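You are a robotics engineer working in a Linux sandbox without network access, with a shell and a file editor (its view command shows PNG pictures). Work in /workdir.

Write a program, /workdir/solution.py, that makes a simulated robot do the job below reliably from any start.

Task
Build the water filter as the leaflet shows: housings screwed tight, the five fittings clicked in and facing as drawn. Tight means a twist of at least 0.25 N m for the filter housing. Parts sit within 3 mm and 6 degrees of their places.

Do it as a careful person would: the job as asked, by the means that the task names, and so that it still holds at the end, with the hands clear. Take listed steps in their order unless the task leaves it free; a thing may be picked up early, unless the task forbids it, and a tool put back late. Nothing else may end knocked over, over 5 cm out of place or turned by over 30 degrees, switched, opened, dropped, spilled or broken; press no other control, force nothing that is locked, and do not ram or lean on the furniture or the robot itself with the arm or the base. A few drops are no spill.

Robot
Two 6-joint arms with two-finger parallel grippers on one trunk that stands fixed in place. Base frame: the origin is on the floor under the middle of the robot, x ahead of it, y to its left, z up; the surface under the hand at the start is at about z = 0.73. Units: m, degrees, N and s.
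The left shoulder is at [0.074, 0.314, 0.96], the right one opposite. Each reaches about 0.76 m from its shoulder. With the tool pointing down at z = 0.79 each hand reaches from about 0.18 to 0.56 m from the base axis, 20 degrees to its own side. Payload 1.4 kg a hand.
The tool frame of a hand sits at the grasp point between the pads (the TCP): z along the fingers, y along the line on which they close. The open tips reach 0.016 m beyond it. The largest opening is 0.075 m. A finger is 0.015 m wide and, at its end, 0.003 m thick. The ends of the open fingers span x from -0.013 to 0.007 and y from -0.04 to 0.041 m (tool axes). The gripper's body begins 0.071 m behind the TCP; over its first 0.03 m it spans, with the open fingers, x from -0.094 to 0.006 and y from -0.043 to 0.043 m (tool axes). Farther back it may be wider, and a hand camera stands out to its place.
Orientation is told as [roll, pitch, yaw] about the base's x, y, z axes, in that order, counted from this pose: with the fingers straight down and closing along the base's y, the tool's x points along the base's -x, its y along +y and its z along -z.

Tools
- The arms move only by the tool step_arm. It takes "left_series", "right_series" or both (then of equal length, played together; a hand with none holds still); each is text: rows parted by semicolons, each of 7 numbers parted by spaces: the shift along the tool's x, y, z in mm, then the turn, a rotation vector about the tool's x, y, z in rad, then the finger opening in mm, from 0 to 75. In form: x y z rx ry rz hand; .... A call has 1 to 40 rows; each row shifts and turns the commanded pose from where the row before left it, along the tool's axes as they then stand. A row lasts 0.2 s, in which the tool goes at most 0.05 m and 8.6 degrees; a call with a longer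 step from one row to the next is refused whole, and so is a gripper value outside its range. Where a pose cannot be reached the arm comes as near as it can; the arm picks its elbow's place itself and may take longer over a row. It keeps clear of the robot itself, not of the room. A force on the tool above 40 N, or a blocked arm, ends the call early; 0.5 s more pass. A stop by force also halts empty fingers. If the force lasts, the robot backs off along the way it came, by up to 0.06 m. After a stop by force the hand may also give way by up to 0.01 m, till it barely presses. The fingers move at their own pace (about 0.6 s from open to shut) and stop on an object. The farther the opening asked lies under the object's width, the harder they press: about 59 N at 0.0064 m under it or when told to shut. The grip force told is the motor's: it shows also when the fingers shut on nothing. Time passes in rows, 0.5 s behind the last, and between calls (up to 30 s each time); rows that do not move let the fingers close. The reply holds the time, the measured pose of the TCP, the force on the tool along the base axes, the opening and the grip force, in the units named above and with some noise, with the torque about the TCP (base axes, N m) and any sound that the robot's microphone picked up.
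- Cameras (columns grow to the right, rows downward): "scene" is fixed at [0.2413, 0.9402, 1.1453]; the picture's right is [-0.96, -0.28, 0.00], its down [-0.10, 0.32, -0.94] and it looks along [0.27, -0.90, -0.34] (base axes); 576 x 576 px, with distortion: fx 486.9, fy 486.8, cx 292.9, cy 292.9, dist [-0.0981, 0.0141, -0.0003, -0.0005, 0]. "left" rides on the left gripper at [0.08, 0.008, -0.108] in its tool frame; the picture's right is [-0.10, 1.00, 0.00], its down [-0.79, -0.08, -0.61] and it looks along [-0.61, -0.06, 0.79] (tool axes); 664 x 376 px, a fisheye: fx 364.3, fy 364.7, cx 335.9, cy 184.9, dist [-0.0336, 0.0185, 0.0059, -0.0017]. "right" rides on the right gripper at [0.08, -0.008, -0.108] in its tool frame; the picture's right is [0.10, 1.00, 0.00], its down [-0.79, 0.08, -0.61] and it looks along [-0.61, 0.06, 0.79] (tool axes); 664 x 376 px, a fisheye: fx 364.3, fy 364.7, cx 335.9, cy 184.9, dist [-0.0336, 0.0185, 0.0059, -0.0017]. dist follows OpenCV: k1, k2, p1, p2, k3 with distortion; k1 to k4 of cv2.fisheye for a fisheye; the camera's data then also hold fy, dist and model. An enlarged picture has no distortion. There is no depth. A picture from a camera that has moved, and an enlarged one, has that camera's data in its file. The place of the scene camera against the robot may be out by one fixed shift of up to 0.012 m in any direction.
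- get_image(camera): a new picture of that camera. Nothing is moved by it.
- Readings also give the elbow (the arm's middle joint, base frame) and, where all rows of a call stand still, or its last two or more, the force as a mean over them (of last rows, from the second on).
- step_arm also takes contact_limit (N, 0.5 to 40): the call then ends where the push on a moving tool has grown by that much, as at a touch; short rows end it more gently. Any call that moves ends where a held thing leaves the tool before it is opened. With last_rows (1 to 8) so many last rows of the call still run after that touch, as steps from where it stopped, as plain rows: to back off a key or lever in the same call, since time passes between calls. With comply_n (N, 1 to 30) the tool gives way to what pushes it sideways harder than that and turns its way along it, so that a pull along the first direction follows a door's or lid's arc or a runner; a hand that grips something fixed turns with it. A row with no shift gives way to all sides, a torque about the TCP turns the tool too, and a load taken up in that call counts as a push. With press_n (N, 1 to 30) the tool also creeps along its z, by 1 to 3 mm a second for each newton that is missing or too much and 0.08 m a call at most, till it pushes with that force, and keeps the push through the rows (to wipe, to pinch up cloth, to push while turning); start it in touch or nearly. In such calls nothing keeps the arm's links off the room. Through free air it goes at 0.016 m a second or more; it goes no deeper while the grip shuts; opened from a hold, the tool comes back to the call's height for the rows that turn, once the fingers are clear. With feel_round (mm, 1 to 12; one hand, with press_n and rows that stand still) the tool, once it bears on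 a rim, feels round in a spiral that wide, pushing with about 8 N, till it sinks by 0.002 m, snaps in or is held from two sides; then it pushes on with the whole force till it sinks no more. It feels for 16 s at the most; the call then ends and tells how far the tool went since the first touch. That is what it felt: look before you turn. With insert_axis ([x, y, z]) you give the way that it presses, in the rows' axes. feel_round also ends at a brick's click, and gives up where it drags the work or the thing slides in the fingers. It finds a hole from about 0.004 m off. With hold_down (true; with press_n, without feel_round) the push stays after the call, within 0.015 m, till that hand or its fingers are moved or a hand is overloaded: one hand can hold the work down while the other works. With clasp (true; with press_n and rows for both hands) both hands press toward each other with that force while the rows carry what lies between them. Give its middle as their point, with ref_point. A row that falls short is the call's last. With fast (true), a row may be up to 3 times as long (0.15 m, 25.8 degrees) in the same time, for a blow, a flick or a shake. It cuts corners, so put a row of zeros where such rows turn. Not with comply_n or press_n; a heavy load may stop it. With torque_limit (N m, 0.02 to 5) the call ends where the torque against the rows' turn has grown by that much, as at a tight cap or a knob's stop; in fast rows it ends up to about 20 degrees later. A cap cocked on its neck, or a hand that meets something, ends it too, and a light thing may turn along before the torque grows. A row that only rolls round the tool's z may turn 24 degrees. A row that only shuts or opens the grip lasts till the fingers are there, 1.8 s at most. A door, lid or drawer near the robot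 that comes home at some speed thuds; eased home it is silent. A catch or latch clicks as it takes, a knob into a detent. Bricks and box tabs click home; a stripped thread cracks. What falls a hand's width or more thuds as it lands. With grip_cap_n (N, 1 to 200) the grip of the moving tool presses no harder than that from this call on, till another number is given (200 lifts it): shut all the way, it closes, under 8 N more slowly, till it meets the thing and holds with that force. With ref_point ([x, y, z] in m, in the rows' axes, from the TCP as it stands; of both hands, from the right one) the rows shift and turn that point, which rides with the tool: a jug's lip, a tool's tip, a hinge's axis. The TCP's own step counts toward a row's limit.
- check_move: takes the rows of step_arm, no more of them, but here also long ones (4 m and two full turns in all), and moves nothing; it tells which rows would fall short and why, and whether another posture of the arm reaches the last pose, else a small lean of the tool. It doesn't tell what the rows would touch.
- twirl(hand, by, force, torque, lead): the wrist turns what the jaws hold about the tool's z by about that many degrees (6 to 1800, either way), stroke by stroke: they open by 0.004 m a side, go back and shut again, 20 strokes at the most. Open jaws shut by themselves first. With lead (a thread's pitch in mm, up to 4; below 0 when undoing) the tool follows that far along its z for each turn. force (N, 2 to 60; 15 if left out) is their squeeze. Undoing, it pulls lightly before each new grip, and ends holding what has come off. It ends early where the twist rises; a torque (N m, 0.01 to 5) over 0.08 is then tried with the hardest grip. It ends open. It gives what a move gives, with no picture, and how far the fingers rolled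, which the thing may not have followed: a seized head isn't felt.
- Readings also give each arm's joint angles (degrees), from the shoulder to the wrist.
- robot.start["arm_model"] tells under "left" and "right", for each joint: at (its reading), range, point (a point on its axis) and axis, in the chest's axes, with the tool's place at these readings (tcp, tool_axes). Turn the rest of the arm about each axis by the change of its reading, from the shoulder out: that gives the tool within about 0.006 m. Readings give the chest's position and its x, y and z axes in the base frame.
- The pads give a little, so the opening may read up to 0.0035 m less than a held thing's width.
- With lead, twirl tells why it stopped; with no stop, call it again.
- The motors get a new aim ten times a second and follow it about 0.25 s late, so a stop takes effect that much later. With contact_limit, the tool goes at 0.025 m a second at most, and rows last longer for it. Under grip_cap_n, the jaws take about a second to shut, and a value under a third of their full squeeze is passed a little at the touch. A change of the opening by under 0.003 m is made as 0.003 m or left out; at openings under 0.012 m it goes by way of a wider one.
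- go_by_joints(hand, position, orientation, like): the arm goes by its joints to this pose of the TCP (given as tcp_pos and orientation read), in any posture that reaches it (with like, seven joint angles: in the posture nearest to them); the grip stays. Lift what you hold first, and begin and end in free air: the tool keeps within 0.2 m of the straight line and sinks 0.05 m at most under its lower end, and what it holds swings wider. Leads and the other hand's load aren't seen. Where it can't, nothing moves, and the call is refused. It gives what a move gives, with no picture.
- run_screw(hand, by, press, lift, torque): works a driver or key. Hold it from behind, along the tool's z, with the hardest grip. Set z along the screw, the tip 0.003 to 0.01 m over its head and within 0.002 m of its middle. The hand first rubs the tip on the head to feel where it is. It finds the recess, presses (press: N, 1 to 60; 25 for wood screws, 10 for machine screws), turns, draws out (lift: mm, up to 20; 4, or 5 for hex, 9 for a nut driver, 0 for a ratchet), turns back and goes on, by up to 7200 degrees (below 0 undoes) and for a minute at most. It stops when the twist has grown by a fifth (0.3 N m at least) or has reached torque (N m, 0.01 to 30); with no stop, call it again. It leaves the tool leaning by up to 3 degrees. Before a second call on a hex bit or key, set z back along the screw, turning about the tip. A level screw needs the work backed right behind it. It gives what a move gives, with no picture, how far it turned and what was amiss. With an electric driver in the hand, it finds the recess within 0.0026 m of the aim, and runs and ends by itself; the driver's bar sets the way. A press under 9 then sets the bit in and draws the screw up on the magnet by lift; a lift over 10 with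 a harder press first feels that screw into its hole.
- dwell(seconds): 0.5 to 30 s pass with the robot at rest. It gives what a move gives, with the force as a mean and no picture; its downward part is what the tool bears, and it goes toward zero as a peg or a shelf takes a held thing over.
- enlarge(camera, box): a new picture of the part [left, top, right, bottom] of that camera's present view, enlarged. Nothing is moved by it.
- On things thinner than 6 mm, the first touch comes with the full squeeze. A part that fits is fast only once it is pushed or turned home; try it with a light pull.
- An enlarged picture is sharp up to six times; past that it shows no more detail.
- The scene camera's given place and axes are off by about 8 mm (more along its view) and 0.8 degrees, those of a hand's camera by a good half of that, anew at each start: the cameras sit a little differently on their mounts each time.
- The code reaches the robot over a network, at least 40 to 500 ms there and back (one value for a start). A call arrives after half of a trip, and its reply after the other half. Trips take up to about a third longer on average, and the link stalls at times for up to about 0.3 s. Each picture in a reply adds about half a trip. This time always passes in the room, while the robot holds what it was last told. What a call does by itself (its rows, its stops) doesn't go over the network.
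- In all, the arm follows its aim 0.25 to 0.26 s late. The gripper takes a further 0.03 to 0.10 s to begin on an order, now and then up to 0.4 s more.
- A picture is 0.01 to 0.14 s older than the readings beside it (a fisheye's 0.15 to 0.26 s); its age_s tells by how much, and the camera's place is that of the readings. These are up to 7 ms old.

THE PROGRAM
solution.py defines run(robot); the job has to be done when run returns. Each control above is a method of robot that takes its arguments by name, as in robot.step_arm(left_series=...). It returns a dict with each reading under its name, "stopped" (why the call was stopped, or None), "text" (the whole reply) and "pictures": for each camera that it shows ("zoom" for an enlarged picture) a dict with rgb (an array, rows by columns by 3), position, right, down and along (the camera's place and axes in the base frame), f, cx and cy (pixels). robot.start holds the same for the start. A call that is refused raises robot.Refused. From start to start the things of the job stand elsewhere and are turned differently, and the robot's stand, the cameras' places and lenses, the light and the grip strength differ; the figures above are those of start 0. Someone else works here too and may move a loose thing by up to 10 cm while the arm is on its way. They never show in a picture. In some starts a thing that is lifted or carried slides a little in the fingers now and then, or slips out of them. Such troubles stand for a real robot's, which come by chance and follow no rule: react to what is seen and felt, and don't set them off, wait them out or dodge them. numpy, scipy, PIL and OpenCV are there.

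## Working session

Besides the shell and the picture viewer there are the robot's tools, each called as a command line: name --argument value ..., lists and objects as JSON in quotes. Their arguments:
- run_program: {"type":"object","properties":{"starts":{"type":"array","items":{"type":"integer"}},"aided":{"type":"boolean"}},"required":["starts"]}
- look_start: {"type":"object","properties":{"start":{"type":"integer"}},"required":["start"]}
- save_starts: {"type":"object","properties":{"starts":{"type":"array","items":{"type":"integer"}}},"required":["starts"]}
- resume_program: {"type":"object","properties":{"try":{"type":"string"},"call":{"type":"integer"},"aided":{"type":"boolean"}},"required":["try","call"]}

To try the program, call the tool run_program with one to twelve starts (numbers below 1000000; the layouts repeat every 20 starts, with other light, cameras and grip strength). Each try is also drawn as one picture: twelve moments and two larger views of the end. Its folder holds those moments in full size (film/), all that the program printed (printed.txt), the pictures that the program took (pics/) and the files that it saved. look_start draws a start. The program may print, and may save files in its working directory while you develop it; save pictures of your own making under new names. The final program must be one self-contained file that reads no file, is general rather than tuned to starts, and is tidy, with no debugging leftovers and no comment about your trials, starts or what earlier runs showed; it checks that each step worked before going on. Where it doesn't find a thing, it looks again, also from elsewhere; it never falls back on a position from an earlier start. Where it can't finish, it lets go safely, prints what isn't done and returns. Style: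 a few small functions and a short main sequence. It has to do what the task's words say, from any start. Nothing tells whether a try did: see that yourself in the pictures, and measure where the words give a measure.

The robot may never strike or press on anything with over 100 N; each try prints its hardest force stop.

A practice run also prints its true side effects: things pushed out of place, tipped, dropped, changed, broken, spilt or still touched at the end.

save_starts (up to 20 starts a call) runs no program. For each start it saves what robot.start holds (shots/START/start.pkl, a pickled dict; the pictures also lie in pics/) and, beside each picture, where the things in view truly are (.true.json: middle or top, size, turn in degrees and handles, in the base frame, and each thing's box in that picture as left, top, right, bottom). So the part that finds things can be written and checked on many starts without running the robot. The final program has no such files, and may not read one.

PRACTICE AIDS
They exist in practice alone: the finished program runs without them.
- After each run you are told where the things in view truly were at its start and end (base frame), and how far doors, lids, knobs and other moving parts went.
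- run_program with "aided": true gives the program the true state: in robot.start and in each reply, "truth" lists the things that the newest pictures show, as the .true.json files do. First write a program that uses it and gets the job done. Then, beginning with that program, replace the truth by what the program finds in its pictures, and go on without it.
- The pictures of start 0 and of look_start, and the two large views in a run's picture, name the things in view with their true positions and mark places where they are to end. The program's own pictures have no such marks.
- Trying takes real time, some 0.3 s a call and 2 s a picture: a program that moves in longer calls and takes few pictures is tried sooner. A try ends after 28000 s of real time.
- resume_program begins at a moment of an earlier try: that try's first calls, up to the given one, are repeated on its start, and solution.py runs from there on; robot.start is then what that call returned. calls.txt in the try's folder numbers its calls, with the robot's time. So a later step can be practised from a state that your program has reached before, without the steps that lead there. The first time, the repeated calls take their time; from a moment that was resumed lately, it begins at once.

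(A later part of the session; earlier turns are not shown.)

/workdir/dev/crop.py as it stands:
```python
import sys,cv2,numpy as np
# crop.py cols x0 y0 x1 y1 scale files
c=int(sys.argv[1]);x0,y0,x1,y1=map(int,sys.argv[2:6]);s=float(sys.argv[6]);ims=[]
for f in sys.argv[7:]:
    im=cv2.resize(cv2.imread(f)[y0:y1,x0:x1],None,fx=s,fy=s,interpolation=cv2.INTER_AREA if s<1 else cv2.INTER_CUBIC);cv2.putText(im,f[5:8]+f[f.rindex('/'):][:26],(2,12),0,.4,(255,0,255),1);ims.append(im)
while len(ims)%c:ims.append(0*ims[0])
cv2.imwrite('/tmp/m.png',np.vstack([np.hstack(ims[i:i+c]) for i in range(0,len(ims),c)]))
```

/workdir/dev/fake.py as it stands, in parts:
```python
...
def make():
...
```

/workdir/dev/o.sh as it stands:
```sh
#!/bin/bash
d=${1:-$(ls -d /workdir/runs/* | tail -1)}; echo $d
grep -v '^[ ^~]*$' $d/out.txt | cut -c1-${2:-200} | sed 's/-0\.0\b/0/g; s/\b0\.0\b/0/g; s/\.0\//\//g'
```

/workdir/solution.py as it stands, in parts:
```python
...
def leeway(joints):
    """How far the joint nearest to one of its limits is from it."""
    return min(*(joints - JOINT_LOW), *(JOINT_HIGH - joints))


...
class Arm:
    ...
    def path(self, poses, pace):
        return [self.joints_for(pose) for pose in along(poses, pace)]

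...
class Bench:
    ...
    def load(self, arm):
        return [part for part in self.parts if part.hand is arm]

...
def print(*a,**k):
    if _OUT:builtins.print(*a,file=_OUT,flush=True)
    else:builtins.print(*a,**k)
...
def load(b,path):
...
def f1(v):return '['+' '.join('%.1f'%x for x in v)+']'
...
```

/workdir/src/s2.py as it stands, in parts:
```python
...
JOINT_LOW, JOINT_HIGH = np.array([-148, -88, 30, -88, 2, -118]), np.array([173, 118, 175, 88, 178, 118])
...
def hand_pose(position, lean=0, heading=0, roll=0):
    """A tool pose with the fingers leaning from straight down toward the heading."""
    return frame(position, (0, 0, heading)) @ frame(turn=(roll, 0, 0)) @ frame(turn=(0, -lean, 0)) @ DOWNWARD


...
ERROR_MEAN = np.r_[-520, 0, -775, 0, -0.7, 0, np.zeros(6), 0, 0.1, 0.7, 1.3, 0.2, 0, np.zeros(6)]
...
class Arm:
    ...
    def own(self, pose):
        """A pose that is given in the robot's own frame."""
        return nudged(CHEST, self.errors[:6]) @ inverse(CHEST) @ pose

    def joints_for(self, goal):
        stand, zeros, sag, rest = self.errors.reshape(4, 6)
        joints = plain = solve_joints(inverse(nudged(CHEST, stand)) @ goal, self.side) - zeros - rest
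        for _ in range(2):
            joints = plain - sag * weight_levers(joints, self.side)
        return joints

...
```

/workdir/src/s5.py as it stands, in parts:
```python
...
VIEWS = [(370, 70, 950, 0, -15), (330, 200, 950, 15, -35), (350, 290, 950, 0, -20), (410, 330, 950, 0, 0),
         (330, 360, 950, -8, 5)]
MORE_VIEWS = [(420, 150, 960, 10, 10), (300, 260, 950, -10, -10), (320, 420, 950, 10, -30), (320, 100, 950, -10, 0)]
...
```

run_program --starts '[14,15]' --aided true

```text
start 14: the program ran to its end; ended at 1607 s after 672 calls; force stops 0; side effects: none; picture: runs/038_start14/film.png
truly, at the start (base frame, m): sealing ring middle [0.395, 0.267, 0.755], turned -90.0 degrees; sediment cartridge middle [0.595, 0.345, 0.796], turned -90.0 degrees; centring cap middle [0.495, 0.265, 0.752], turned -90.0 degrees; sealing ring middle [0.395, 0.345, 0.755], turned -90.0 degrees; carbon cartridge middle [0.595, 0.425, 0.796], turned -90.0 degrees; centring cap middle [0.495, 0.345, 0.752], turned -90.0 degrees; sealing ring middle [0.395, 0.423, 0.755], turned -90.0 degrees; resin cartridge middle [0.595, 0.265, 0.796], turned -90.0 degrees; centring cap middle [0.495, 0.425, 0.752], turned -90.0 degrees; top brace middle [0.38, 0.055, 0.751], turned -90.0 degrees; filter housing middle [0.595, -0.155, 0.811], turned -90.0 degrees; filter housing middle [0.595, -0.24, 0.811], turned -90.0 degrees; filter housing middle [0.595, -0.325, 0.811], turned -90.0 degrees; inlet elbow middle [0.385, -0.32, 0.77], turned -90.0 degrees; pressure gauge middle [0.385, -0.265, 0.766], turned -90.0 degrees; drain stopper middle [0.385, -0.14, 0.763], turned -90.0 degrees
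truly, at the end (base frame, m): sealing ring middle [0.567, 0.139, 0.777], turned -127.0 degrees; sealing ring middle [0.567, 0.055, 0.777], turned -122.0 degrees; sealing ring middle [0.566, -0.03, 0.777], turned -124.0 degrees; top brace middle [0.38, 0.055, 0.751], turned -90.0 degrees; filter housing middle [0.567, 0.055, 0.846], turned -10.0 degrees; filter housing middle [0.567, -0.03, 0.846], turned -98.0 degrees; filter housing middle [0.567, 0.14, 0.846], turned -48.0 degrees; inlet elbow middle [0.385, -0.32, 0.77], turned -90.0 degrees; pressure gauge middle [0.385, -0.265, 0.766], turned -90.0 degrees; drain stopper middle [0.385, -0.14, 0.763], turned -90.0 degrees; valve knob middle [0.385, -0.2, 0.766], turned -90.0 degrees; swan-neck spout middle [0.478, -0.206, 0.825], turned -93.0 degrees

start 15: the program ran to its end; ended at 38 s after 22 calls; force stops 0; side effects: none; picture: runs/038_start15/film.png
truly, at the start (base frame, m): sealing ring middle [0.395, 0.267, 0.755], turned -90.0 degrees; sediment cartridge middle [0.595, 0.345, 0.796], turned -90.0 degrees; centring cap middle [0.495, 0.265, 0.752], turned -90.0 degrees; sealing ring middle [0.395, 0.345, 0.755], turned -90.0 degrees; carbon cartridge middle [0.595, 0.425, 0.796], turned -90.0 degrees; centring cap middle [0.495, 0.345, 0.752], turned -90.0 degrees; sealing ring middle [0.395, 0.423, 0.755], turned -90.0 degrees; resin cartridge middle [0.595, 0.265, 0.796], turned -90.0 degrees; centring cap middle [0.495, 0.425, 0.752], turned -90.0 degrees; top brace middle [0.38, 0.055, 0.751], turned -90.0 degrees; filter housing middle [0.595, -0.155, 0.811], turned -90.0 degrees; filter housing middle [0.595, -0.24, 0.811], turned -90.0 degrees; filter housing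 middle [0.595, -0.325, 0.811], turned -90.0 degrees; inlet elbow middle [0.385, -0.32, 0.77], turned -90.0 degrees; pressure gauge middle [0.385, -0.265, 0.766], turned -90.0 degrees; drain stopper middle [0.385, -0.14, 0.763], turned -90.0 degrees
truly, at the end (base frame, m): sealing ring middle [0.395, 0.267, 0.755], turned -90.0 degrees; sediment cartridge middle [0.595, 0.345, 0.796], turned -90.0 degrees; centring cap middle [0.495, 0.265, 0.752], turned -90.0 degrees; sealing ring middle [0.395, 0.345, 0.755], turned -90.0 degrees; carbon cartridge middle [0.595, 0.425, 0.796], turned -90.0 degrees; centring cap middle [0.495, 0.345, 0.752], turned -90.0 degrees; sealing ring middle [0.395, 0.423, 0.755], turned -90.0 degrees; resin cartridge middle [0.595, 0.265, 0.796], turned -90.0 degrees; centring cap middle [0.495, 0.425, 0.752], turned -90.0 degrees; top brace middle [0.38, 0.055, 0.751], turned -90.0 degrees; filter housing middle [0.595, -0.155, 0.811], turned -90.0 degrees; filter housing middle [0.595, -0.24, 0.811], turned -90.0 degrees; filter housing middle [0.595, -0.325, 0.811], turned -90.0 degrees; inlet elbow middle [0.385, -0.32, 0.77], turned -90.0 degrees; pressure gauge middle [0.385, -0.265, 0.766], turned -90.0 degrees; drain stopper middle [0.385, -0.14, 0.763], turned -90.0 degrees
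```

```bash
cd /workdir; dev/o.sh runs/038_start15 170; dev/o.sh runs/038_start14 150 | grep -v '^    ~' | grep -v '^    rub'
```

```text
runs/038_start15
  base left True 0.88 [-528.5 -64.0 -775.7 0.1 -0.7 1.1 0 0.1 0 0.5 1.3 0.7]
 6 look_round b0.88 [0 0 0.1] w75.0
 8 look_round b0.85 [7.9 0.6 1.3] w75.0
 10 look_round b0.87 [0.6 0.1 0.4] w75.0
 12 look_round b0.88 [0.6 -0.9 0] w75.0
 14 look_round b0.89 [0.7 0.4 0.2] w75.0
Given up: no free way for the right hand. Not fitted: housing 1, housing 2, housing 3, cap 1, cap 2, cap 3, resin cartridge, carbon cartridge, sediment cartridge, ring 1,
END t38 cpu7
runs/038_start14
  base left True 0.90 [-532.9 -41.6 -775.0 0 -0.7 -2.0 -0.1 0 0 0.2 0.2 1.3]
 6 look_round b0.89 [0 -0.1 0] w75.1
 8 look_round b0.84 [-5.8 -0.9 2.2] w75.1
 10 look_round b0.96 [-0.1 -0.9 0.6] w75.1
 12 look_round b0.87 [-0.5 0.5 0.8] w75.1
 14 look_round b0.88 [0.8 0.1 0.5] w75.1
  base right True 0.86 [-533.8 -52.4 -775.5 0 -0.7 0.3 0 0 0 -0.1 1.1 0]
 20 look_round b0.86 [0 0 0] w75.1
 22 look_round b0.84 [0.4 -0.6 2.4] w75.1
 24 look_round b0.88 [-0.7 0.4 -0.2] w75.1
 26 look_round b0.85 [-0.7 -0.8 0.4] w75.1
 28 look_round b0.86 [0.9 -0.2 0.5] w75.1
  found housing 1 0.78 [595.1 -155.2 0.4]
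  found housing 2 0.78 [594.0 -240.7 -0.1]
  found housing 3 0.79 [595.7 -326.5 -1.3]
  found cap 1 0.88 [495.5 345.6 -0.1]
  found cap 2 0.88 [495.8 426.3 0.1]
  found cap 3 0.87 [495.2 265.2 -0.1]
  found resin cartridge 0.84 [595.5 265.5 -0.1]
  found carbon cartridge 0.85 [596.0 426.4 -0.2]
  found sediment cartridge 0.84 [594.8 345.7 0]
  found ring 1 0.73 [394.2 423.9 -0.2]
  found ring 2 0.73 [394.5 345.6 0]
  found ring 3 0.70 [394.5 267.3 0.2]
  found brace 0.93 [379.6 55.2 0]
  found drain 0.86 [384.8 -139.8 -0.1]
  found valve 0.89 [384.9 -199.9 -0.1]
  found gauge 0.70 [384.8 -265.3 5.1]
  found tap 0.74 [478.8 -175.0 1.6]
  found elbow 0.86 [384.8 -331.0 -0.7]
STEP fit_ring_ring3 call 29 t79 cpu64
HOLD ring 3 left z 18 lean 28 head -0 spin -30 mark -16.1
 32 seize b0.89 [0.6 -0.4 -3.3] ring 3 0.85 d[0.6 0 0.8] at[-137.4 212.3 -21.9 -0.1 -0.3 0.2] T-138,212,-20/-90/0 w18.4
 38 take b0.90 [-1.5 -1.1 -1.3] ring 3 0.80 d[-3.6 1.9 -0.4] at[-131.6 212.7 21.9 -1.4 -1.4 4.4] T-132,213,24/-90/1 w5.4
 40 fit_ring b0.89 [-0.2 0.1 -1.7] ring 3 0.74 d[0.5 0.4 -1.0] at[29.5 79.5 40.5 19.6 -5.2 -30.0] T30,78,42/-125/20 w5.4
 44 fit_ring b0.90 [-0.7 -0.3 -1.0] ring 3 0.78 d[0.2 0 -0.1] at[34.3 86.4 16.3 5.1 -1.3 -30.8] T34,86,18/-125/6 w5.4
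 48 leave b0.90 [0.1 0.2 -0.1] ring 3 0.62 d[0.5 -0.1 1.5] at[35.0 84.9 1.5 -2.1 2.1 0] T34,85,10/-126/11 w19.4
STEP fit_ring_ring2 call 49 t123 cpu67
HOLD ring 2 left z 18 lean 32 head -0 spin -30 mark -17.7
 51 seize b0.88 [-0.9 -0.7 -2.0] ring 2 0.83 d[0.6 0 0.7] at[-137.4 290.6 -21.8 0 -0.2 0] T-138,290,-20/-90/0 w19.4
 60 take b0.90 [-1.4 -0.6 -1.4] ring 2 0.55 d[-0.4 -0.5 0.9] at[-133.9 291.4 20.6 -0.3 -0.7 0.3] T-132,291,26/-90/1 w5.4
 62 fit_ring b0.93 [-0.5 -1.5 -0.8] ring 2 0.46 d[-0.5 -0.3 0.8] at[30.6 -4.7 41.1 19.0 -5.5 -29.6] T30,-7,47/-121/20 w5.4
 67 fit_ring b0.83 [-0.2 0 -0.7] ring 2 0.51 d[-0.2 -0.2 0.2] at[35.9 0.5 12.2 5.5 -1.8 -30.7] T36,0,19/-121/6 w5.4
 71 leave b0.87 [0.1 0.5 0.1] ring 2 0.54 d[0.6 0.1 0.9] at[35.1 0.1 0.9 1.6 -0.2 0] T36,0,11/-120/18 w19.4
STEP fit_ring_ring1 call 72 t178 cpu71
HOLD ring 1 left z 18 lean 36 head 10 spin -30 mark -17.4
 74 seize b0.81 [-1.4 -1.3 -2.2] ring 1 0.77 d[-0.9 -0.2 0.5] at[-139.2 368.7 -21.6 0.1 0 -0.1] T-138,368,-20/-90/0 w19.4
 81 take b0.87 [-1.0 -0.1 -0.9] ring 1 0.78 d[-2.4 0.7 -0.9] at[-134.6 372.1 24.3 -0.9 -0.7 2.0] T-134,371,26/-91/1 w5.1
 83 fit_ring b0.84 [-0.5 -0.6 -0.6] ring 1 0.76 d[0.2 0.1 -0.3] at[31.8 -92.8 44.7 20.0 -2.1 -29.8] T32,-94,46/-124/20 w5.1
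 91 fit_ring b0.74 [-0.4 -0.3 -0.4] ring 1 0.65 d[-0.3 -0.1 -0.4] at[33.8 -84.2 15.1 5.3 -0.2 -30.8] T36,-85,17/-124/5 w5.1
 95 leave b0.86 [0.5 0.8 0.1] ring 1 0.75 d[-0.8 0.5 -0.5] at[33.7 -84.5 -0.5 -3.4 -6.0 0] T34,-84,2/-124/0 w19.0
STEP fit_on_peg_sedimentcartridge call 96 t237 cpu74
HOLD sediment cartridge left z 64 lean 40 head 10 spin -30 mark -0.5
 98 seize b0.89 [-0.4 -0.6 -0.7] sediment  0.81 d[0.2 -0.3 -0.5] at[62.5 290.4 -30.2 0 0.2 0] T62,290,21/-90/0 w54.1
 104 take b0.99 [-0.2 0.9 -0.4] sediment  0.84 d[-1.6 0.1 -0.9] at[62.9 290.4 6.2 0.2 -1.5 -0.1] T62,290,56/-90/0 w32.6
 106 bring b0.86 [0.2 -0.8 0.1] sediment  0.69 d[0.1 0 -0.2] at[32.2 85.2 45.6 -0.4 0.2 -30.0] T34,85,96/-120/2 w32.6
 108 enter b0.84 [-0.1 0.3 -0.6] sediment  0.76 d[-0.1 0 0] at[33.3 86.2 29.8 0 0.1 -29.9] T34,86,80/-120/2 w32.6
 120 leave b0.83 [-0.1 -0.3 0] sediment  0.76 d[0.3 -0.1 0.4] at[34.8 84.9 0.4 0 -0.4 -30.0] T34,85,51/-120/0 w47.6
STEP fit_on_peg_carboncartridge call 121 t291 cpu76
HOLD carbon cartridge left z 64 lean 40 head 20 spin -40 mark -1.5
 123 seize b0.00 [-0.7 -0.1 -1.1] carbon ca 0.84 d[-0.8 0.2 0.1] at[62.7 371.6 -30.3 0 -0.3 -0.2] T62,370,21/-90/0 w53.7
 130 take b0.00 [0 0 0] carbon ca 0.65 d[-0.9 -0.3 -0.9] at[57.0 371.1 3.4 0 -0.4 -0.3] T58,370,53/-90/1 w33.0
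 132 bring b0.93 [0.3 0.7 -0.1] carbon ca 0.67 d[0 0 0] at[33.2 0.2 45.0 0.1 0.3 -39.9] T34,0,95/-130/2 w33.0
 134 enter b0.87 [0.1 1.2 -0.2] carbon ca 0.67 d[0 0 0] at[30.8 1.7 31.2 0.1 0.6 -39.8] T34,1,82/-129/2 w33.0
 143 leave b0.90 [0 0.2 -0.2] carbon ca 0.83 d[0.2 -0.2 0.6] at[34.7 -0.2 0.6 0 -0.6 -40.0] T34,0,51/-130/0 w47.9
STEP fit_on_peg_resincartridge call 144 t341 cpu79
HOLD resin cartridge left z 64 lean 40 head -0 spin -20 mark -5.5
 146 seize b0.84 [0 -0.5 -0.6] resin car 0.79 d[0.1 -0.5 0.1] at[63.0 210.0 -30.0 0 -0.2 -0.2] T62,210,21/-90/0 w54.1
 155 take b0.89 [0.2 0 -0.3] resin car 0.69 d[-1.0 0 -0.8] at[53.5 210.7 1.6 0.1 0.2 -0.3] T54,211,52/-90/2 w33.3
 157 bring b0.92 [0 0.1 0] resin car 0.72 d[0 0 -0.3] at[32.9 -82.9 44.4 0 0.1 -19.9] T34,-83,95/-110/2 w33.3
 159 enter b0.88 [-0.8 -1.3 -0.5] resin car 0.72 d[0 0 0] at[33.3 -83.2 29.2 0 0.5 -20.1] T34,-83,79/-110/2 w33.3
 169 leave b0.82 [0.1 0.2 -0.2] resin car 0.86 d[0.2 -0.2 0.4] at[34.7 -85.2 0.4 0 -0.4 -20.0] T34,-85,51/-110/0 w48.3
STEP fit_on_peg_cap3 call 170 t397 cpu81
HOLD cap 3 left z 18 lean 40 head -10 spin -10 mark -0.5
 172 seize b0.89 [-1.2 -1.7 -1.4] cap 3 0.93 d[0.8 -0.4 -0.2] at[-36.5 209.8 -30.5 -0.2 -0.2 -0.1] T-38,210,-23/-90/0 w60.2
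 184 take b0.87 [-0.5 1.1 -1.2] cap 3 0.92 d[-2.4 0.1 0.3] at[-33.4 208.9 8.7 0 0.1 0] T-36,209,17/-90/0 w39.1
 186 bring b0.91 [0.6 -0.4 1.0] cap 3 0.83 d[0 -0.1 0] at[32.1 85.6 123.9 0 0.4 -10.2] T30,86,131/-101/0 0.81 w39.1
 188 enter b0.87 [0.5 1.8 0.1] cap 3 0.86 d[0 0 0] at[30.6 86.2 106.8 0 0.6 -10.0] T30,87,114/-101/1 0.82 w39.1
 199 leave b0.93 [-0.2 -0.4 0.5] cap 3 0.88 d[0.4 -0.1 1.4] at[34.5 85.0 92.9 0.3 0.4 -10.0] T36,85,99/-101/0 w54.1
STEP fit_on_peg_cap1 call 200 t460 cpu84
HOLD cap 1 left z 18 lean 40 head 10 spin -40 mark -1.1
 202 seize b0.84 [-0.7 -0.3 -1.1] cap 1 0.95 d[1.0 -0.6 0] at[-36.0 290.0 -30.7 -0.2 -0.3 -0.1] T-38,290,-23/-90/0 w59.8
 213 take b0.88 [-0.3 -0.9 -1.0] cap 1 0.90 d[-1.6 0.1 -0.5] at[-37.5 290.3 6.1 0 0.4 0] T-40,290,14/-90/0 w39.1
 215 bring b0.90 [0.5 0.1 0.6] cap 1 0.85 d[-0.3 -0.2 0.4] at[33.8 0.7 124.8 0.2 -0.1 -39.9] T32,2,132/-130/0 0.82 w39.1
 217 enter b0.96 [0.2 0.9 -0.2] cap 1 0.87 d[-0.1 0 0.1] at[29.7 3.7 103.3 0.2 1.0 -39.8] T28,5,112/-130/1 0.87 w39.1
 229 leave b0.94 [0.4 1.1 0.6] cap 1 0.86 d[0.6 0.1 1.3] at[34.4 0.2 92.8 0.1 0.5 -40.0] T36,0,99/-130/0 w54.1
STEP fit_on_peg_cap2 call 230 t524 cpu86
HOLD cap 2 left z 18 lean 40 head 20 spin -50 mark -8.7
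 232 seize b0.94 [-0.8 -0.9 -1.1] cap 2 0.93 d[0.5 -0.2 0.1] at[-36.2 371.1 -30.9 -0.1 -0.3 0.1] T-38,370,-23/-90/0 w59.8
 242 take b0.58 [-0.3 0.5 -0.4] cap 2 0.87 d[-1.3 -0.1 -0.4] at[-35.8 370.8 8.7 -0.3 -0.2 0] T-38,370,16/-90/0 w39.1
 244 bring b0.25 [0.4 0.3 0.8] cap 2 0.89 d[-0.4 -0.1 0.5] at[30.8 -82.9 127.4 0.1 -0.4 -50.1] T30,-82,135/-140/0 0.83 w39.1
 246 enter b0.90 [0.8 1.6 0.1] cap 2 0.80 d[0 0.1 -0.1] at[29.0 -83.0 103.4 0.4 1.3 -49.9] T28,-82,111/-140/1 0.87 w39.1
 260 leave b0.25 [-0.9 -0.6 0.7] cap 2 0.88 d[0.4 -0.3 1.2] at[34.4 -85.3 92.7 0 0.5 -50.0] T34,-86,99/-140/0 w54.1
STEP fit_housing_housing3 call 261 t594 cpu88
HOLD housing 3 right z 94 lean 69 head 10 spin 50 mark -10.5
 264 seize b0.65 [1.0 -0.7 -5.1] housing 3 0.85 d[8.4 5.0 0.5] at[71.6 -376.4 -29.9 0 0.4 -1.3] T62,-380,36/-90/0 w75.1
 272 take b0.00 [0 0 0] housing 3 0.67 d[5.8 1.8 -3.1] at[59.1 -374.7 -2.7 1.1 2.1 -1.1] T56,-380,68/-90/2 w53.4
  eye [-112.5 154.7 65.1]
 276 bring b0.92 [0 0 0] [-0.4 1.3 -0.1] housing 3 0.89 d[-1.6 0.7 -6.7] at[27.7 80.9 131.4 -0.8 2.3 50.0] T32,79,198/-39/1 0.00 0.36 w53.4
 282 bring b0.93 [1.0 -2.9 0.6] [0 0 0.1] housing 3 0.85 d[0.1 -0.1 0.9] at[35.1 83.8 38.9 0.5 -0.5 49.8] T36,83,105/-39/1 0.57 0.32 w53.4
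 285 enter b0.93 [0.6 0.2 0.4] [0 0 0] housing 3 0.84 d[-0.1 0 0.1] at[34.5 83.1 18.2 0 0.4 50.1] T34,84,84/-38/0 0.38 0.16 w53.4
    push 292 -5 [-0.5 0.3 2.3 0.6 0.1 -0.4] 
 296 leave b0.00 [1.3 -0.9 0.2] housing 3 0.87 d[-0.2 0 1.1] at[34.3 85.0 13.1 -0.1 0.9 50.0] T34,85,78/-39/0 w68.3
STEP tighten_housing3 call 297 t678 cpu96
STROKE left 46 35 -65
 300 tighten b0.93 [0.4 0.9 0.1] housing 3 0.71 d[0.1 -0.2 -0.6] at[34.4 84.7 12.5 0.5 0.5 49.9] T34,85,78/-39/0 0.96 0.96 w68.0
 383 tighten b0.00 [-0.6 -0.5 -0.4] housing 3 0.79 d[0.2 0 -0.4] at[34.7 85.0 4.6 -0.8 0.7 0] T34,85,71/-48/0 0.93 0.51 w66.3
STEP fit_housing_housing1 call 384 t905 cpu98
HOLD housing 1 right z 94 lean 62 head -30 spin 90 mark -9.3
 387 seize b0.00 [-0.2 -0.1 -1.1] housing 1 0.76 d[-1.3 -0.9 0.2] at[61.3 -211.1 -29.7 0.2 0.3 0.4] T62,-210,36/-90/0 w74.5
 395 take b0.00 [0 0 0] housing 1 0.91 d[0.1 -0.3 -0.8] at[53.4 -214.3 1.3 0.3 2.5 0.6] T56,-212,67/-90/1 w54.1
  eye [-112.9 67.1 66.3]
 399 bring b0.90 [1.1 -0.9 1.0] [0.5 1.7 -0.3] housing 1 0.90 d[0.4 0.2 -0.7] at[35.8 -5.0 130.5 -0.1 1.1 89.5] T36,-4,196/-1/1 0.46 0.83 w54.1
 405 bring b0.89 [0.8 1.0 -0.1] [-0.2 -0.1 0.1] housing 1 0.87 d[-0.8 0.2 1.8] at[35.3 0.3 39.9 0.6 -1.8 89.7] T34,-2,106/-1/2 0.68 0.84 w54.1
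 408 enter b0.89 [1.7 -2.6 0.2] [0 0 0] housing 1 0.85 d[-0.2 0.1 0.1] at[35.6 -0.9 22.8 -0.5 -0.2 90.2] T36,-2,89/-1/1 0.90 0.83 w54.1
    push 415 -5 [0.7 -1.2 1.3 0.3 0 -0.6] 
 419 leave b0.00 [0.4 0.9 1.1] housing 1 0.81 d[-0.2 -0.2 1.1] at[34.3 -0.2 13.1 0 0.9 90.0] T34,0,78/-2/0 w68.0
STEP tighten_housing1 call 420 t989 cpu107
STROKE right 58 80 -10
 423 tighten b0.00 [0.7 -0.7 0.8] housing 1 0.86 d[-0.1 0.2 -0.4] at[34.2 0 12.7 0.3 1.5 90.0] T34,0,78/-2/0 0.02 0.77 w68.0
 509 tighten b1.00 [1.9 -2.1 0.2] housing 1 0.87 d[-0.5 0 0.3] at[34.0 0 5.3 -0.7 0.3 0] T34,0,71/-10/0 0.02 0.53 w66.3
STEP fit_housing_housing2 call 510 t1217 cpu109
HOLD housing 2 right z 94 lean 55 head 40 spin 0 mark -3.2
 512 seize b0.93 [0.1 -0.6 -0.7] housing 2 0.74 d[2.2 1.8 -0.5] at[63.7 -293.9 -30.1 -0.3 0.7 0.4] T62,-295,36/-90/0 w74.1
 519 take b0.84 [0.2 -0.6 -0.5] housing 2 0.88 d[-1.2 0.2 -0.2] at[52.1 -293.2 0.7 -0.3 2.9 0.4] T54,-294,66/-90/2 w54.1
  eye [-82.4 29.5 68.1]
 523 bring b0.93 [0.6 -1.5 0.8] [1.0 2.0 -0.4] housing 2 0.86 d[0.5 -0.2 -0.3] at[29.1 -85.9 123.7 -0.5 1.1 -0.3] T30,-86,190/-91/1 0.76 0.77 w54.1
 529 bring b0.86 [-0.4 -1.4 -0.9] [0.1 0 0.1] housing 2 0.87 d[-0.2 0.2 0.3] at[33.4 -84.9 38.2 0.5 0.4 -0.2] T34,-85,105/-91/0 0.92 0.89 w54.1
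 532 enter b0.86 [-0.3 0.1 -0.6] [0.1 0 0.1] housing 2 0.85 d[-0.1 0.1 0.2] at[34.5 -85.7 21.2 0.2 0.2 0.2] T34,-85,88/-90/0 0.90 0.85 w54.1
    push 538 -5 [0.4 -0.3 1.1 0.3 0 -0.2] 
 542 leave b0.69 [0.7 -0.5 0.5] housing 2 0.74 d[-0.1 0 0.1] at[34.4 -85.0 12.1 -0.7 0.8 0] T34,-85,78/-91/0 w69.0
STEP tighten_housing2 call 543 t1288 cpu115
STROKE right 46 80 -15
 546 tighten b0.78 [-1.1 1.9 -0.7] housing 2 0.72 d[-0.1 -0.2 -0.6] at[34.3 -85.2 11.4 -0.3 0.9 -0.1] T34,-85,78/-91/0 0.84 0.73 w69.0
 627 tighten b0.82 [-0.2 0.7 0.9] housing 2 0.73 d[0.2 -0.2 -0.9] at[34.7 -85.2 4.1 -0.5 0.7 0] T34,-85,71/-98/0 0.87 0.80 w66.0
STEP fit_brace_brace call 628 t1510 cpu118
HOLD brace right z 17 lean 45 head 90 spin 0 mark -16.6
 630 seize b0.92 [1.8 -1.8 -1.4] brace 0.99 d[0.9 0.8 -0.4] at[-152.0 1.0 -30.1 0 -0.1 0.1] T-152,0,-24/-90/0 w47.9
Trying again: the brace is not in the fingers.
 651 look_round b0.90 [0.8 0.4 0.5] w75.1
 653 look_round b0.91 [0 0 0.7] w75.1
 655 look_round b1.00 [0 -0.1 0.7] w75.1
 657 look_round b0.94 [-0.5 0.4 0.5] w75.1
 659 look_round b0.92 [0.4 -0.2 0.8] w75.1
  # 661   ['row 19 (row 19: joint 4 at its end (1 is at the shoulder); short by 0.005 m and 0 degree']
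Given up: the right arm was held up (row 19 (row 19: joint 4 at its end (1 is at the shoulder); short by 0.005 m and 0 degrees)). Not fitted: brace,
  # 669   ['row 2 (row 2: joint 4 at its end (1 is at the shoulder); short by 0.006 m and 0 degrees)']
END t1607 cpu120
```

```bash
cd /workdir; export OMP_NUM_THREADS=1; cat > /tmp/a.py <<'E'
import sys;sys.path.insert(0,'/workdir')
from solution import *
for k in range(20):
    s=pickle.load(open('shots/%d/start.pkl'%k,'rb'))
    print(k,*[ '%s %s %.0f'%(f1(np.array(s[h+'_tcp_pos'])*1000),f1(np.delete(s[h+'_joint angles'],2)),leeway(np.delete(s[h+'_joint angles'],2))) for h in('left','right')])
L=pickle.load(open('runs/038_start15/log.pkl','rb'))
for e in L[12:]:print(e['n'],e['call'],[k for k in e['args']],e['r']['right_tcp_pos'],e['r']['left_tcp_pos'])
L=pickle.load(open('runs/038_start14/log.pkl','rb'))
last=None
for e in L:
    t=[(round(x['centre'][1]*1000),round(x['centre'][2]*1000),x.get('tilt')) for x in e['r'].get('truth') or[] if 'sealing' in x['name'] and x['centre'][0]>.55]
    if t and t!=last:print(e['n'],e['r']['clock'],t);last=t
E
python3 /tmp/a.py | cut -c1-170
```

```text
0 [223.9 500.9 1009.3] [-43.6 3.6 94.2 81.8 90.6 -43.5] 6 [291.3 -415.2 970.1] [-22.4 5.9 100.7 73.6 90.6 -22.4] 14
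1 [297.7 259.8 1019.8] [8.2 3.0 92.4 84.2 90.0 8.1] 4 [291.7 -416.0 969.8] [-22.4 5.9 100.7 73.4 90.8 -22.3] 15
2 [339.2 200.4 972.1] [17.0 14.4 90.1 75.4 89.7 16.9] 13 [292.3 -416.0 1006.2] [-22.5 6.3 92.1 81.7 90.6 -22.4] 6
3 [313.3 239.8 972.2] [11.3 6.5 99.4 73.7 89.7 11.3] 14 [290.3 -415.4 969.8] [-22.4 5.8 100.9 73.5 90.8 -22.2] 14
4 [224.6 501.7 1017.5] [-43.7 4.1 91.8 83.7 90.5 -43.6] 4 [293.6 -417.0 1015.2] [-22.6 6.6 89.6 83.6 90.5 -22.4] 4
5 [328.7 280.4 972.2] [3.9 8.9 96.7 74.3 90.4 3.3] 14 [294.0 -417.3 993.7] [-22.6 6.1 95.0 78.5 90.7 -22.3] 10
6 [303.2 253.9 1006.6] [9.4 4.2 94.1 81.6 90.4 9.3] 6 [293.0 -415.5 999.7] [-22.5 6.1 93.7 80.0 90.2 -22.4] 8
7 [345.0 264.0 972.5] [6.0 12.7 92.1 75.0 89.6 6.0] 13 [293.1 -416.5 969.4] [-22.5 6.1 100.6 73.2 90.7 -22.3] 15
8 [312.1 241.6 971.6] [11.3 6.5 99.6 73.9 90.2 11.2] 14 [291.6 -414.6 970.7] [-22.5 5.9 100.5 73.8 90.3 -22.3] 14
9 [225.2 504.5 971.9] [-44.1 4.1 102.2 73.3 90.5 -43.7] 15 [319.8 -93.0 973.4] [34.0 20.6 81.6 77.2 89.6 34.8] 11
10 [224.0 501.8 1000.7] [-43.7 3.5 96.3 79.6 90.7 -43.5] 8 [291.7 -415.5 971.0] [-22.5 5.9 100.5 73.7 90.5 -22.2] 14
11 [296.8 258.3 995.3] [8.1 2.5 98.6 78.8 89.4 8.0] 9 [292.9 -416.2 970.1] [-22.5 6.1 100.4 73.5 90.6 -22.3] 14
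12 [225.4 502.0 971.2] [-43.9 3.9 102.6 73.2 90.3 -43.6] 15 [294.9 -415.5 972.5] [-22.5 6.1 99.8 73.7 90.0 -22.5] 14
13 [299.8 254.9 972.1] [8.7 3.1 103.2 73.5 89.5 8.7] 14 [291.5 -415.5 969.1] [-22.4 6.0 100.9 73.3 90.7 -22.4] 15
14 [223.6 500.3 1018.3] [-43.7 3.8 92.0 83.8 90.5 -43.5] 4 [291.8 -415.4 970.4] [-22.4 5.9 100.6 73.6 90.6 -22.2] 14
15 [225.0 501.2 971.1] [-43.8 3.9 102.6 73.4 90.0 -43.7] 15 [289.7 -414.5 970.4] [-22.4 5.9 100.7 73.9 90.6 -22.3] 14
16 [318.7 238.0 1007.6] [11.3 7.4 90.3 81.3 89.5 11.0] 7 [290.6 -415.8 970.0] [-22.5 5.9 100.8 73.5 90.7 -22.3] 14
17 [224.6 503.8 972.3] [-43.9 4.1 102.2 73.5 90.7 -43.8] 14 [291.9 -415.5 971.4] [-22.5 5.9 100.3 73.7 90.6 -22.2] 14
18 [342.3 196.5 973.2] [17.4 15.0 89.1 75.5 89.6 17.4] 12 [293.9 -417.1 971.1] [-22.6 6.1 100.2 73.4 90.5 -22.4] 15
19 [225.1 504.1 970.9] [-44.0 4.1 102.4 73.2 90.5 -43.7] 15 [290.6 -415.1 970.0] [-22.4 6.0 100.7 73.7 90.7 -22.3] 14
13 step_arm ['left_series'] [0.2896, -0.4145, 0.9704] [0.335, 0.4164, 0.952]Traceback (most recent call last):
  File "/tmp/a.py", line 7, in <module>
    for e in L[12:]:print(e['n'],e['call'],[k for k in e['args']],e['r']['right_tcp_pos'],e['r']['left_tcp_pos'])
                                                                  ~~~~~~^^^^^^^^^^^^^^^^^
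KeyError: 'right_tcp_pos'
```

```bash
cd /workdir; export OMP_NUM_THREADS=1; cat > /tmp/a.py <<'E'
import sys;sys.path.insert(0,'/workdir')
from solution import *
L=pickle.load(open('runs/038_start15/log.pkl','rb'))
for e in L[12:]:print(e['n'],e['call'],[k for k in e['args']],e['r'].get('right_tcp_pos'),e['r'].get('left_tcp_pos'),e['r'].get('right_joint angles'))
L=pickle.load(open('runs/038_start14/log.pkl','rb'))
last={}
for e in L:
    for x in e['r'].get('truth') or[]:
      if 'sealing' in x['name'] and x['centre'][0]>.55 and x['centre'][2]<.79:
        k=round((x['centre'][1]-.055)/.085);t=(round(x['centre'][2]*1000),x.get('tilt'))
        if last.get(k)!=t:print(e['n'],e['r'].get('clock'),k,t,end=' | ');last[k]=t
E
python3 /tmp/a.py | cut -c1-1700; ls runs/038_start14/*ring*leave*; python3 dev/crop.py 3 400 150 1000 650 .7 runs/038_start14/*ring*leave*
```

```text
13 step_arm ['left_series'] [0.2896, -0.4145, 0.9704] [0.335, 0.4164, 0.952] [-22.3, 5.9, 0.0, 100.7, 73.9, 90.7, -22.3]
14 get_image ['camera'] None None None
15 go_by_joints ['hand', 'position', 'orientation', 'like'] [0.2882, -0.4135, 0.9721] [0.335, 0.4162, 0.9521] [-22.3, 5.9, 0.0, 100.4, 74.7, 90.7, -22.3]
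16 step_arm ['right_series'] [0.2883, -0.4135, 0.9722] [0.335, 0.4162, 0.9521] [-22.3, 5.9, 0.0, 100.3, 74.7, 90.7, -22.3]
17 step_arm ['left_series'] [0.2884, -0.4136, 0.9723] [0.335, 0.4162, 0.9521] [-22.3, 5.9, 0.0, 100.3, 74.7, 90.7, -22.3]
18 step_arm ['left_series', 'grip_cap_n'] [0.2885, -0.4136, 0.9724] [0.335, 0.4162, 0.9521] [-22.3, 5.9, 0.0, 100.3, 74.7, 90.7, -22.3]
19 step_arm ['left_series'] [0.2886, -0.4137, 0.9725] [0.3352, 0.4167, 0.9715] [-22.3, 5.9, 0.0, 100.2, 74.7, 90.7, -22.3]
20 step_arm ['right_series'] [0.2889, -0.4139, 0.9724] [0.3352, 0.4167, 0.9715] [-22.3, 5.9, 0.0, 100.3, 74.6, 90.7, -22.3]
21 step_arm ['right_series', 'grip_cap_n'] [0.2888, -0.4138, 0.9723] [0.3352, 0.4167, 0.9715] [-22.3, 5.9, 0.0, 100.3, 74.6, 90.7, -22.3]
22 step_arm ['right_series'] [0.2885, -0.4141, 0.9925] [0.3352, 0.4167, 0.9715] [-22.4, 5.6, 0.0, 96.0, 78.9, 90.7, -22.4]
46 118.7 1 (785, 11) | 66 168.9 1 (785, 10) | 69 173.6 0 (786, 18) | 84 209.2 -1 (789, 20) | 85 211.9 -1 (788, 19) | 87 217.0 -1 (788, 20) | 90 227.7 1 (784, 10) | 93 232.7 -1 (777, 0) | 180 424.2 1 (784, 9) | 239 549.3 1 (777, 0) | 410 971.1 0 (785, 11) | 411 973.6 0 (785, 10) | 412 975.8 0 (777, 0) | 
runs/038_start14/v0048_ring_3_leave_l.jpg
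runs/038_start14/v0071_ring_2_leave_l.jpg
runs/038_start14/v0095_ring_1_leave_l.jpg
```

View /tmp/m.png

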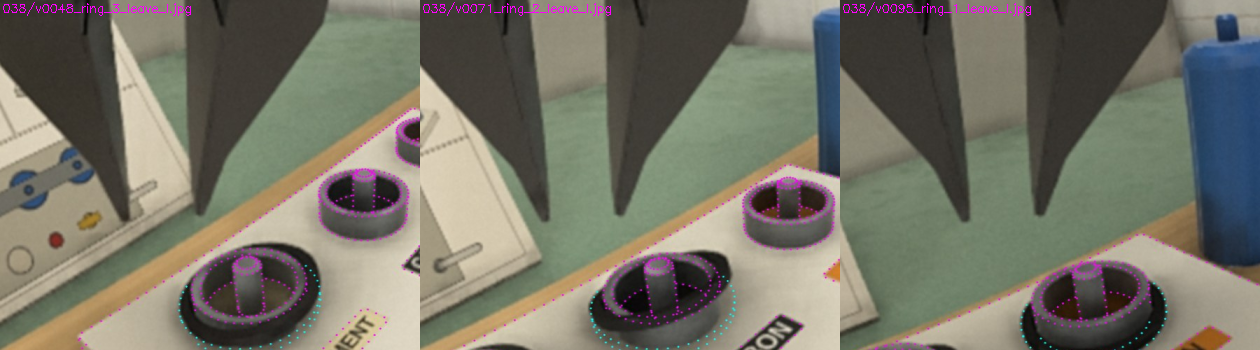

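```bash
cd /workdir; export OMP_NUM_THREADS=1; cat > /tmp/a.py <<'E'
import sys;sys.path.insert(0,'/workdir');sys.path.insert(0,'/workdir/dev')
from fake import *
r,b,P=make()
for a in b.arms:
  a.errors=ERROR_MEAN.copy()
  for y0 in (40,70):
    print(a.name,y0,end=': ')
    for ahead,out,h,lean,head in VIEWS+MORE_VIEWS:
        j=a.joints_for(a.own(hand_pose((ahead,y0+out*a.side,h),lean,head*a.side)));print('%.0f(%d)'%(leeway(j),np.argmin(np.minimum(j-JOINT_LOW,JOINT_HIGH-j))+1),end=' ')
    print()
a=b.right
print(a.joints_for(a.own(hand_pose((370,-6,950),0,15))))
E
python3 /tmp/a.py | cut -c1-1700
```

```text
left 40: 11(4) 33(4) 18(4) 12(4) 10(4) 20(4) 11(4) 23(4) 7(4) 
left 70: 13(4) 32(4) 18(4) 11(4) 9(4) 21(4) 11(4) 22(4) 8(4) 
right 40: 3(4) 34(4) 17(4) 13(4) 11(4) 16(4) 10(4) 26(4) 3(4) 
right 70: -4(4) 33(4) 17(4) 12(4) 11(4) 13(4) 9(4) 26(4) 1(4) 
[40.9  49.56 39.81 89.9  90.   25.9 ]
```

```bash
cd /workdir; for d in runs/037_start0 runs/037_start5 runs/037_start11 runs/038_start14; do ls -l --time-style=full-iso $d | awk '{print $7,$9}' | sort | sed -n '2p;$p'; tail -1 $d/out.txt; done; ls -l --time-style=full-iso solution.py; ls -l --time-style=full-iso runs/038_start14/pics | awk '{print $7,$9}' | sort | sed -n '2p;$p'; nproc; du -sh runs
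```

```text
00:00:00.000000000 calls.txt
10:48:15.182787542 film
00:00:00.000000000 calls.txt
10:47:46.434788834 film
00:00:00.000000000 calls.txt
10:48:43.814786257 film
00:00:00.000000000 calls.txt
11:44:09.390636909 film
END t1607 cpu120
-rw-r--r-- 1 agent agent 75083 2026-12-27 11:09:58.290777801 +0000 solution.py
00:00:00.000000000 000_left.json
00:00:00.000000000 718_left.png
2
1.1G	runs
```

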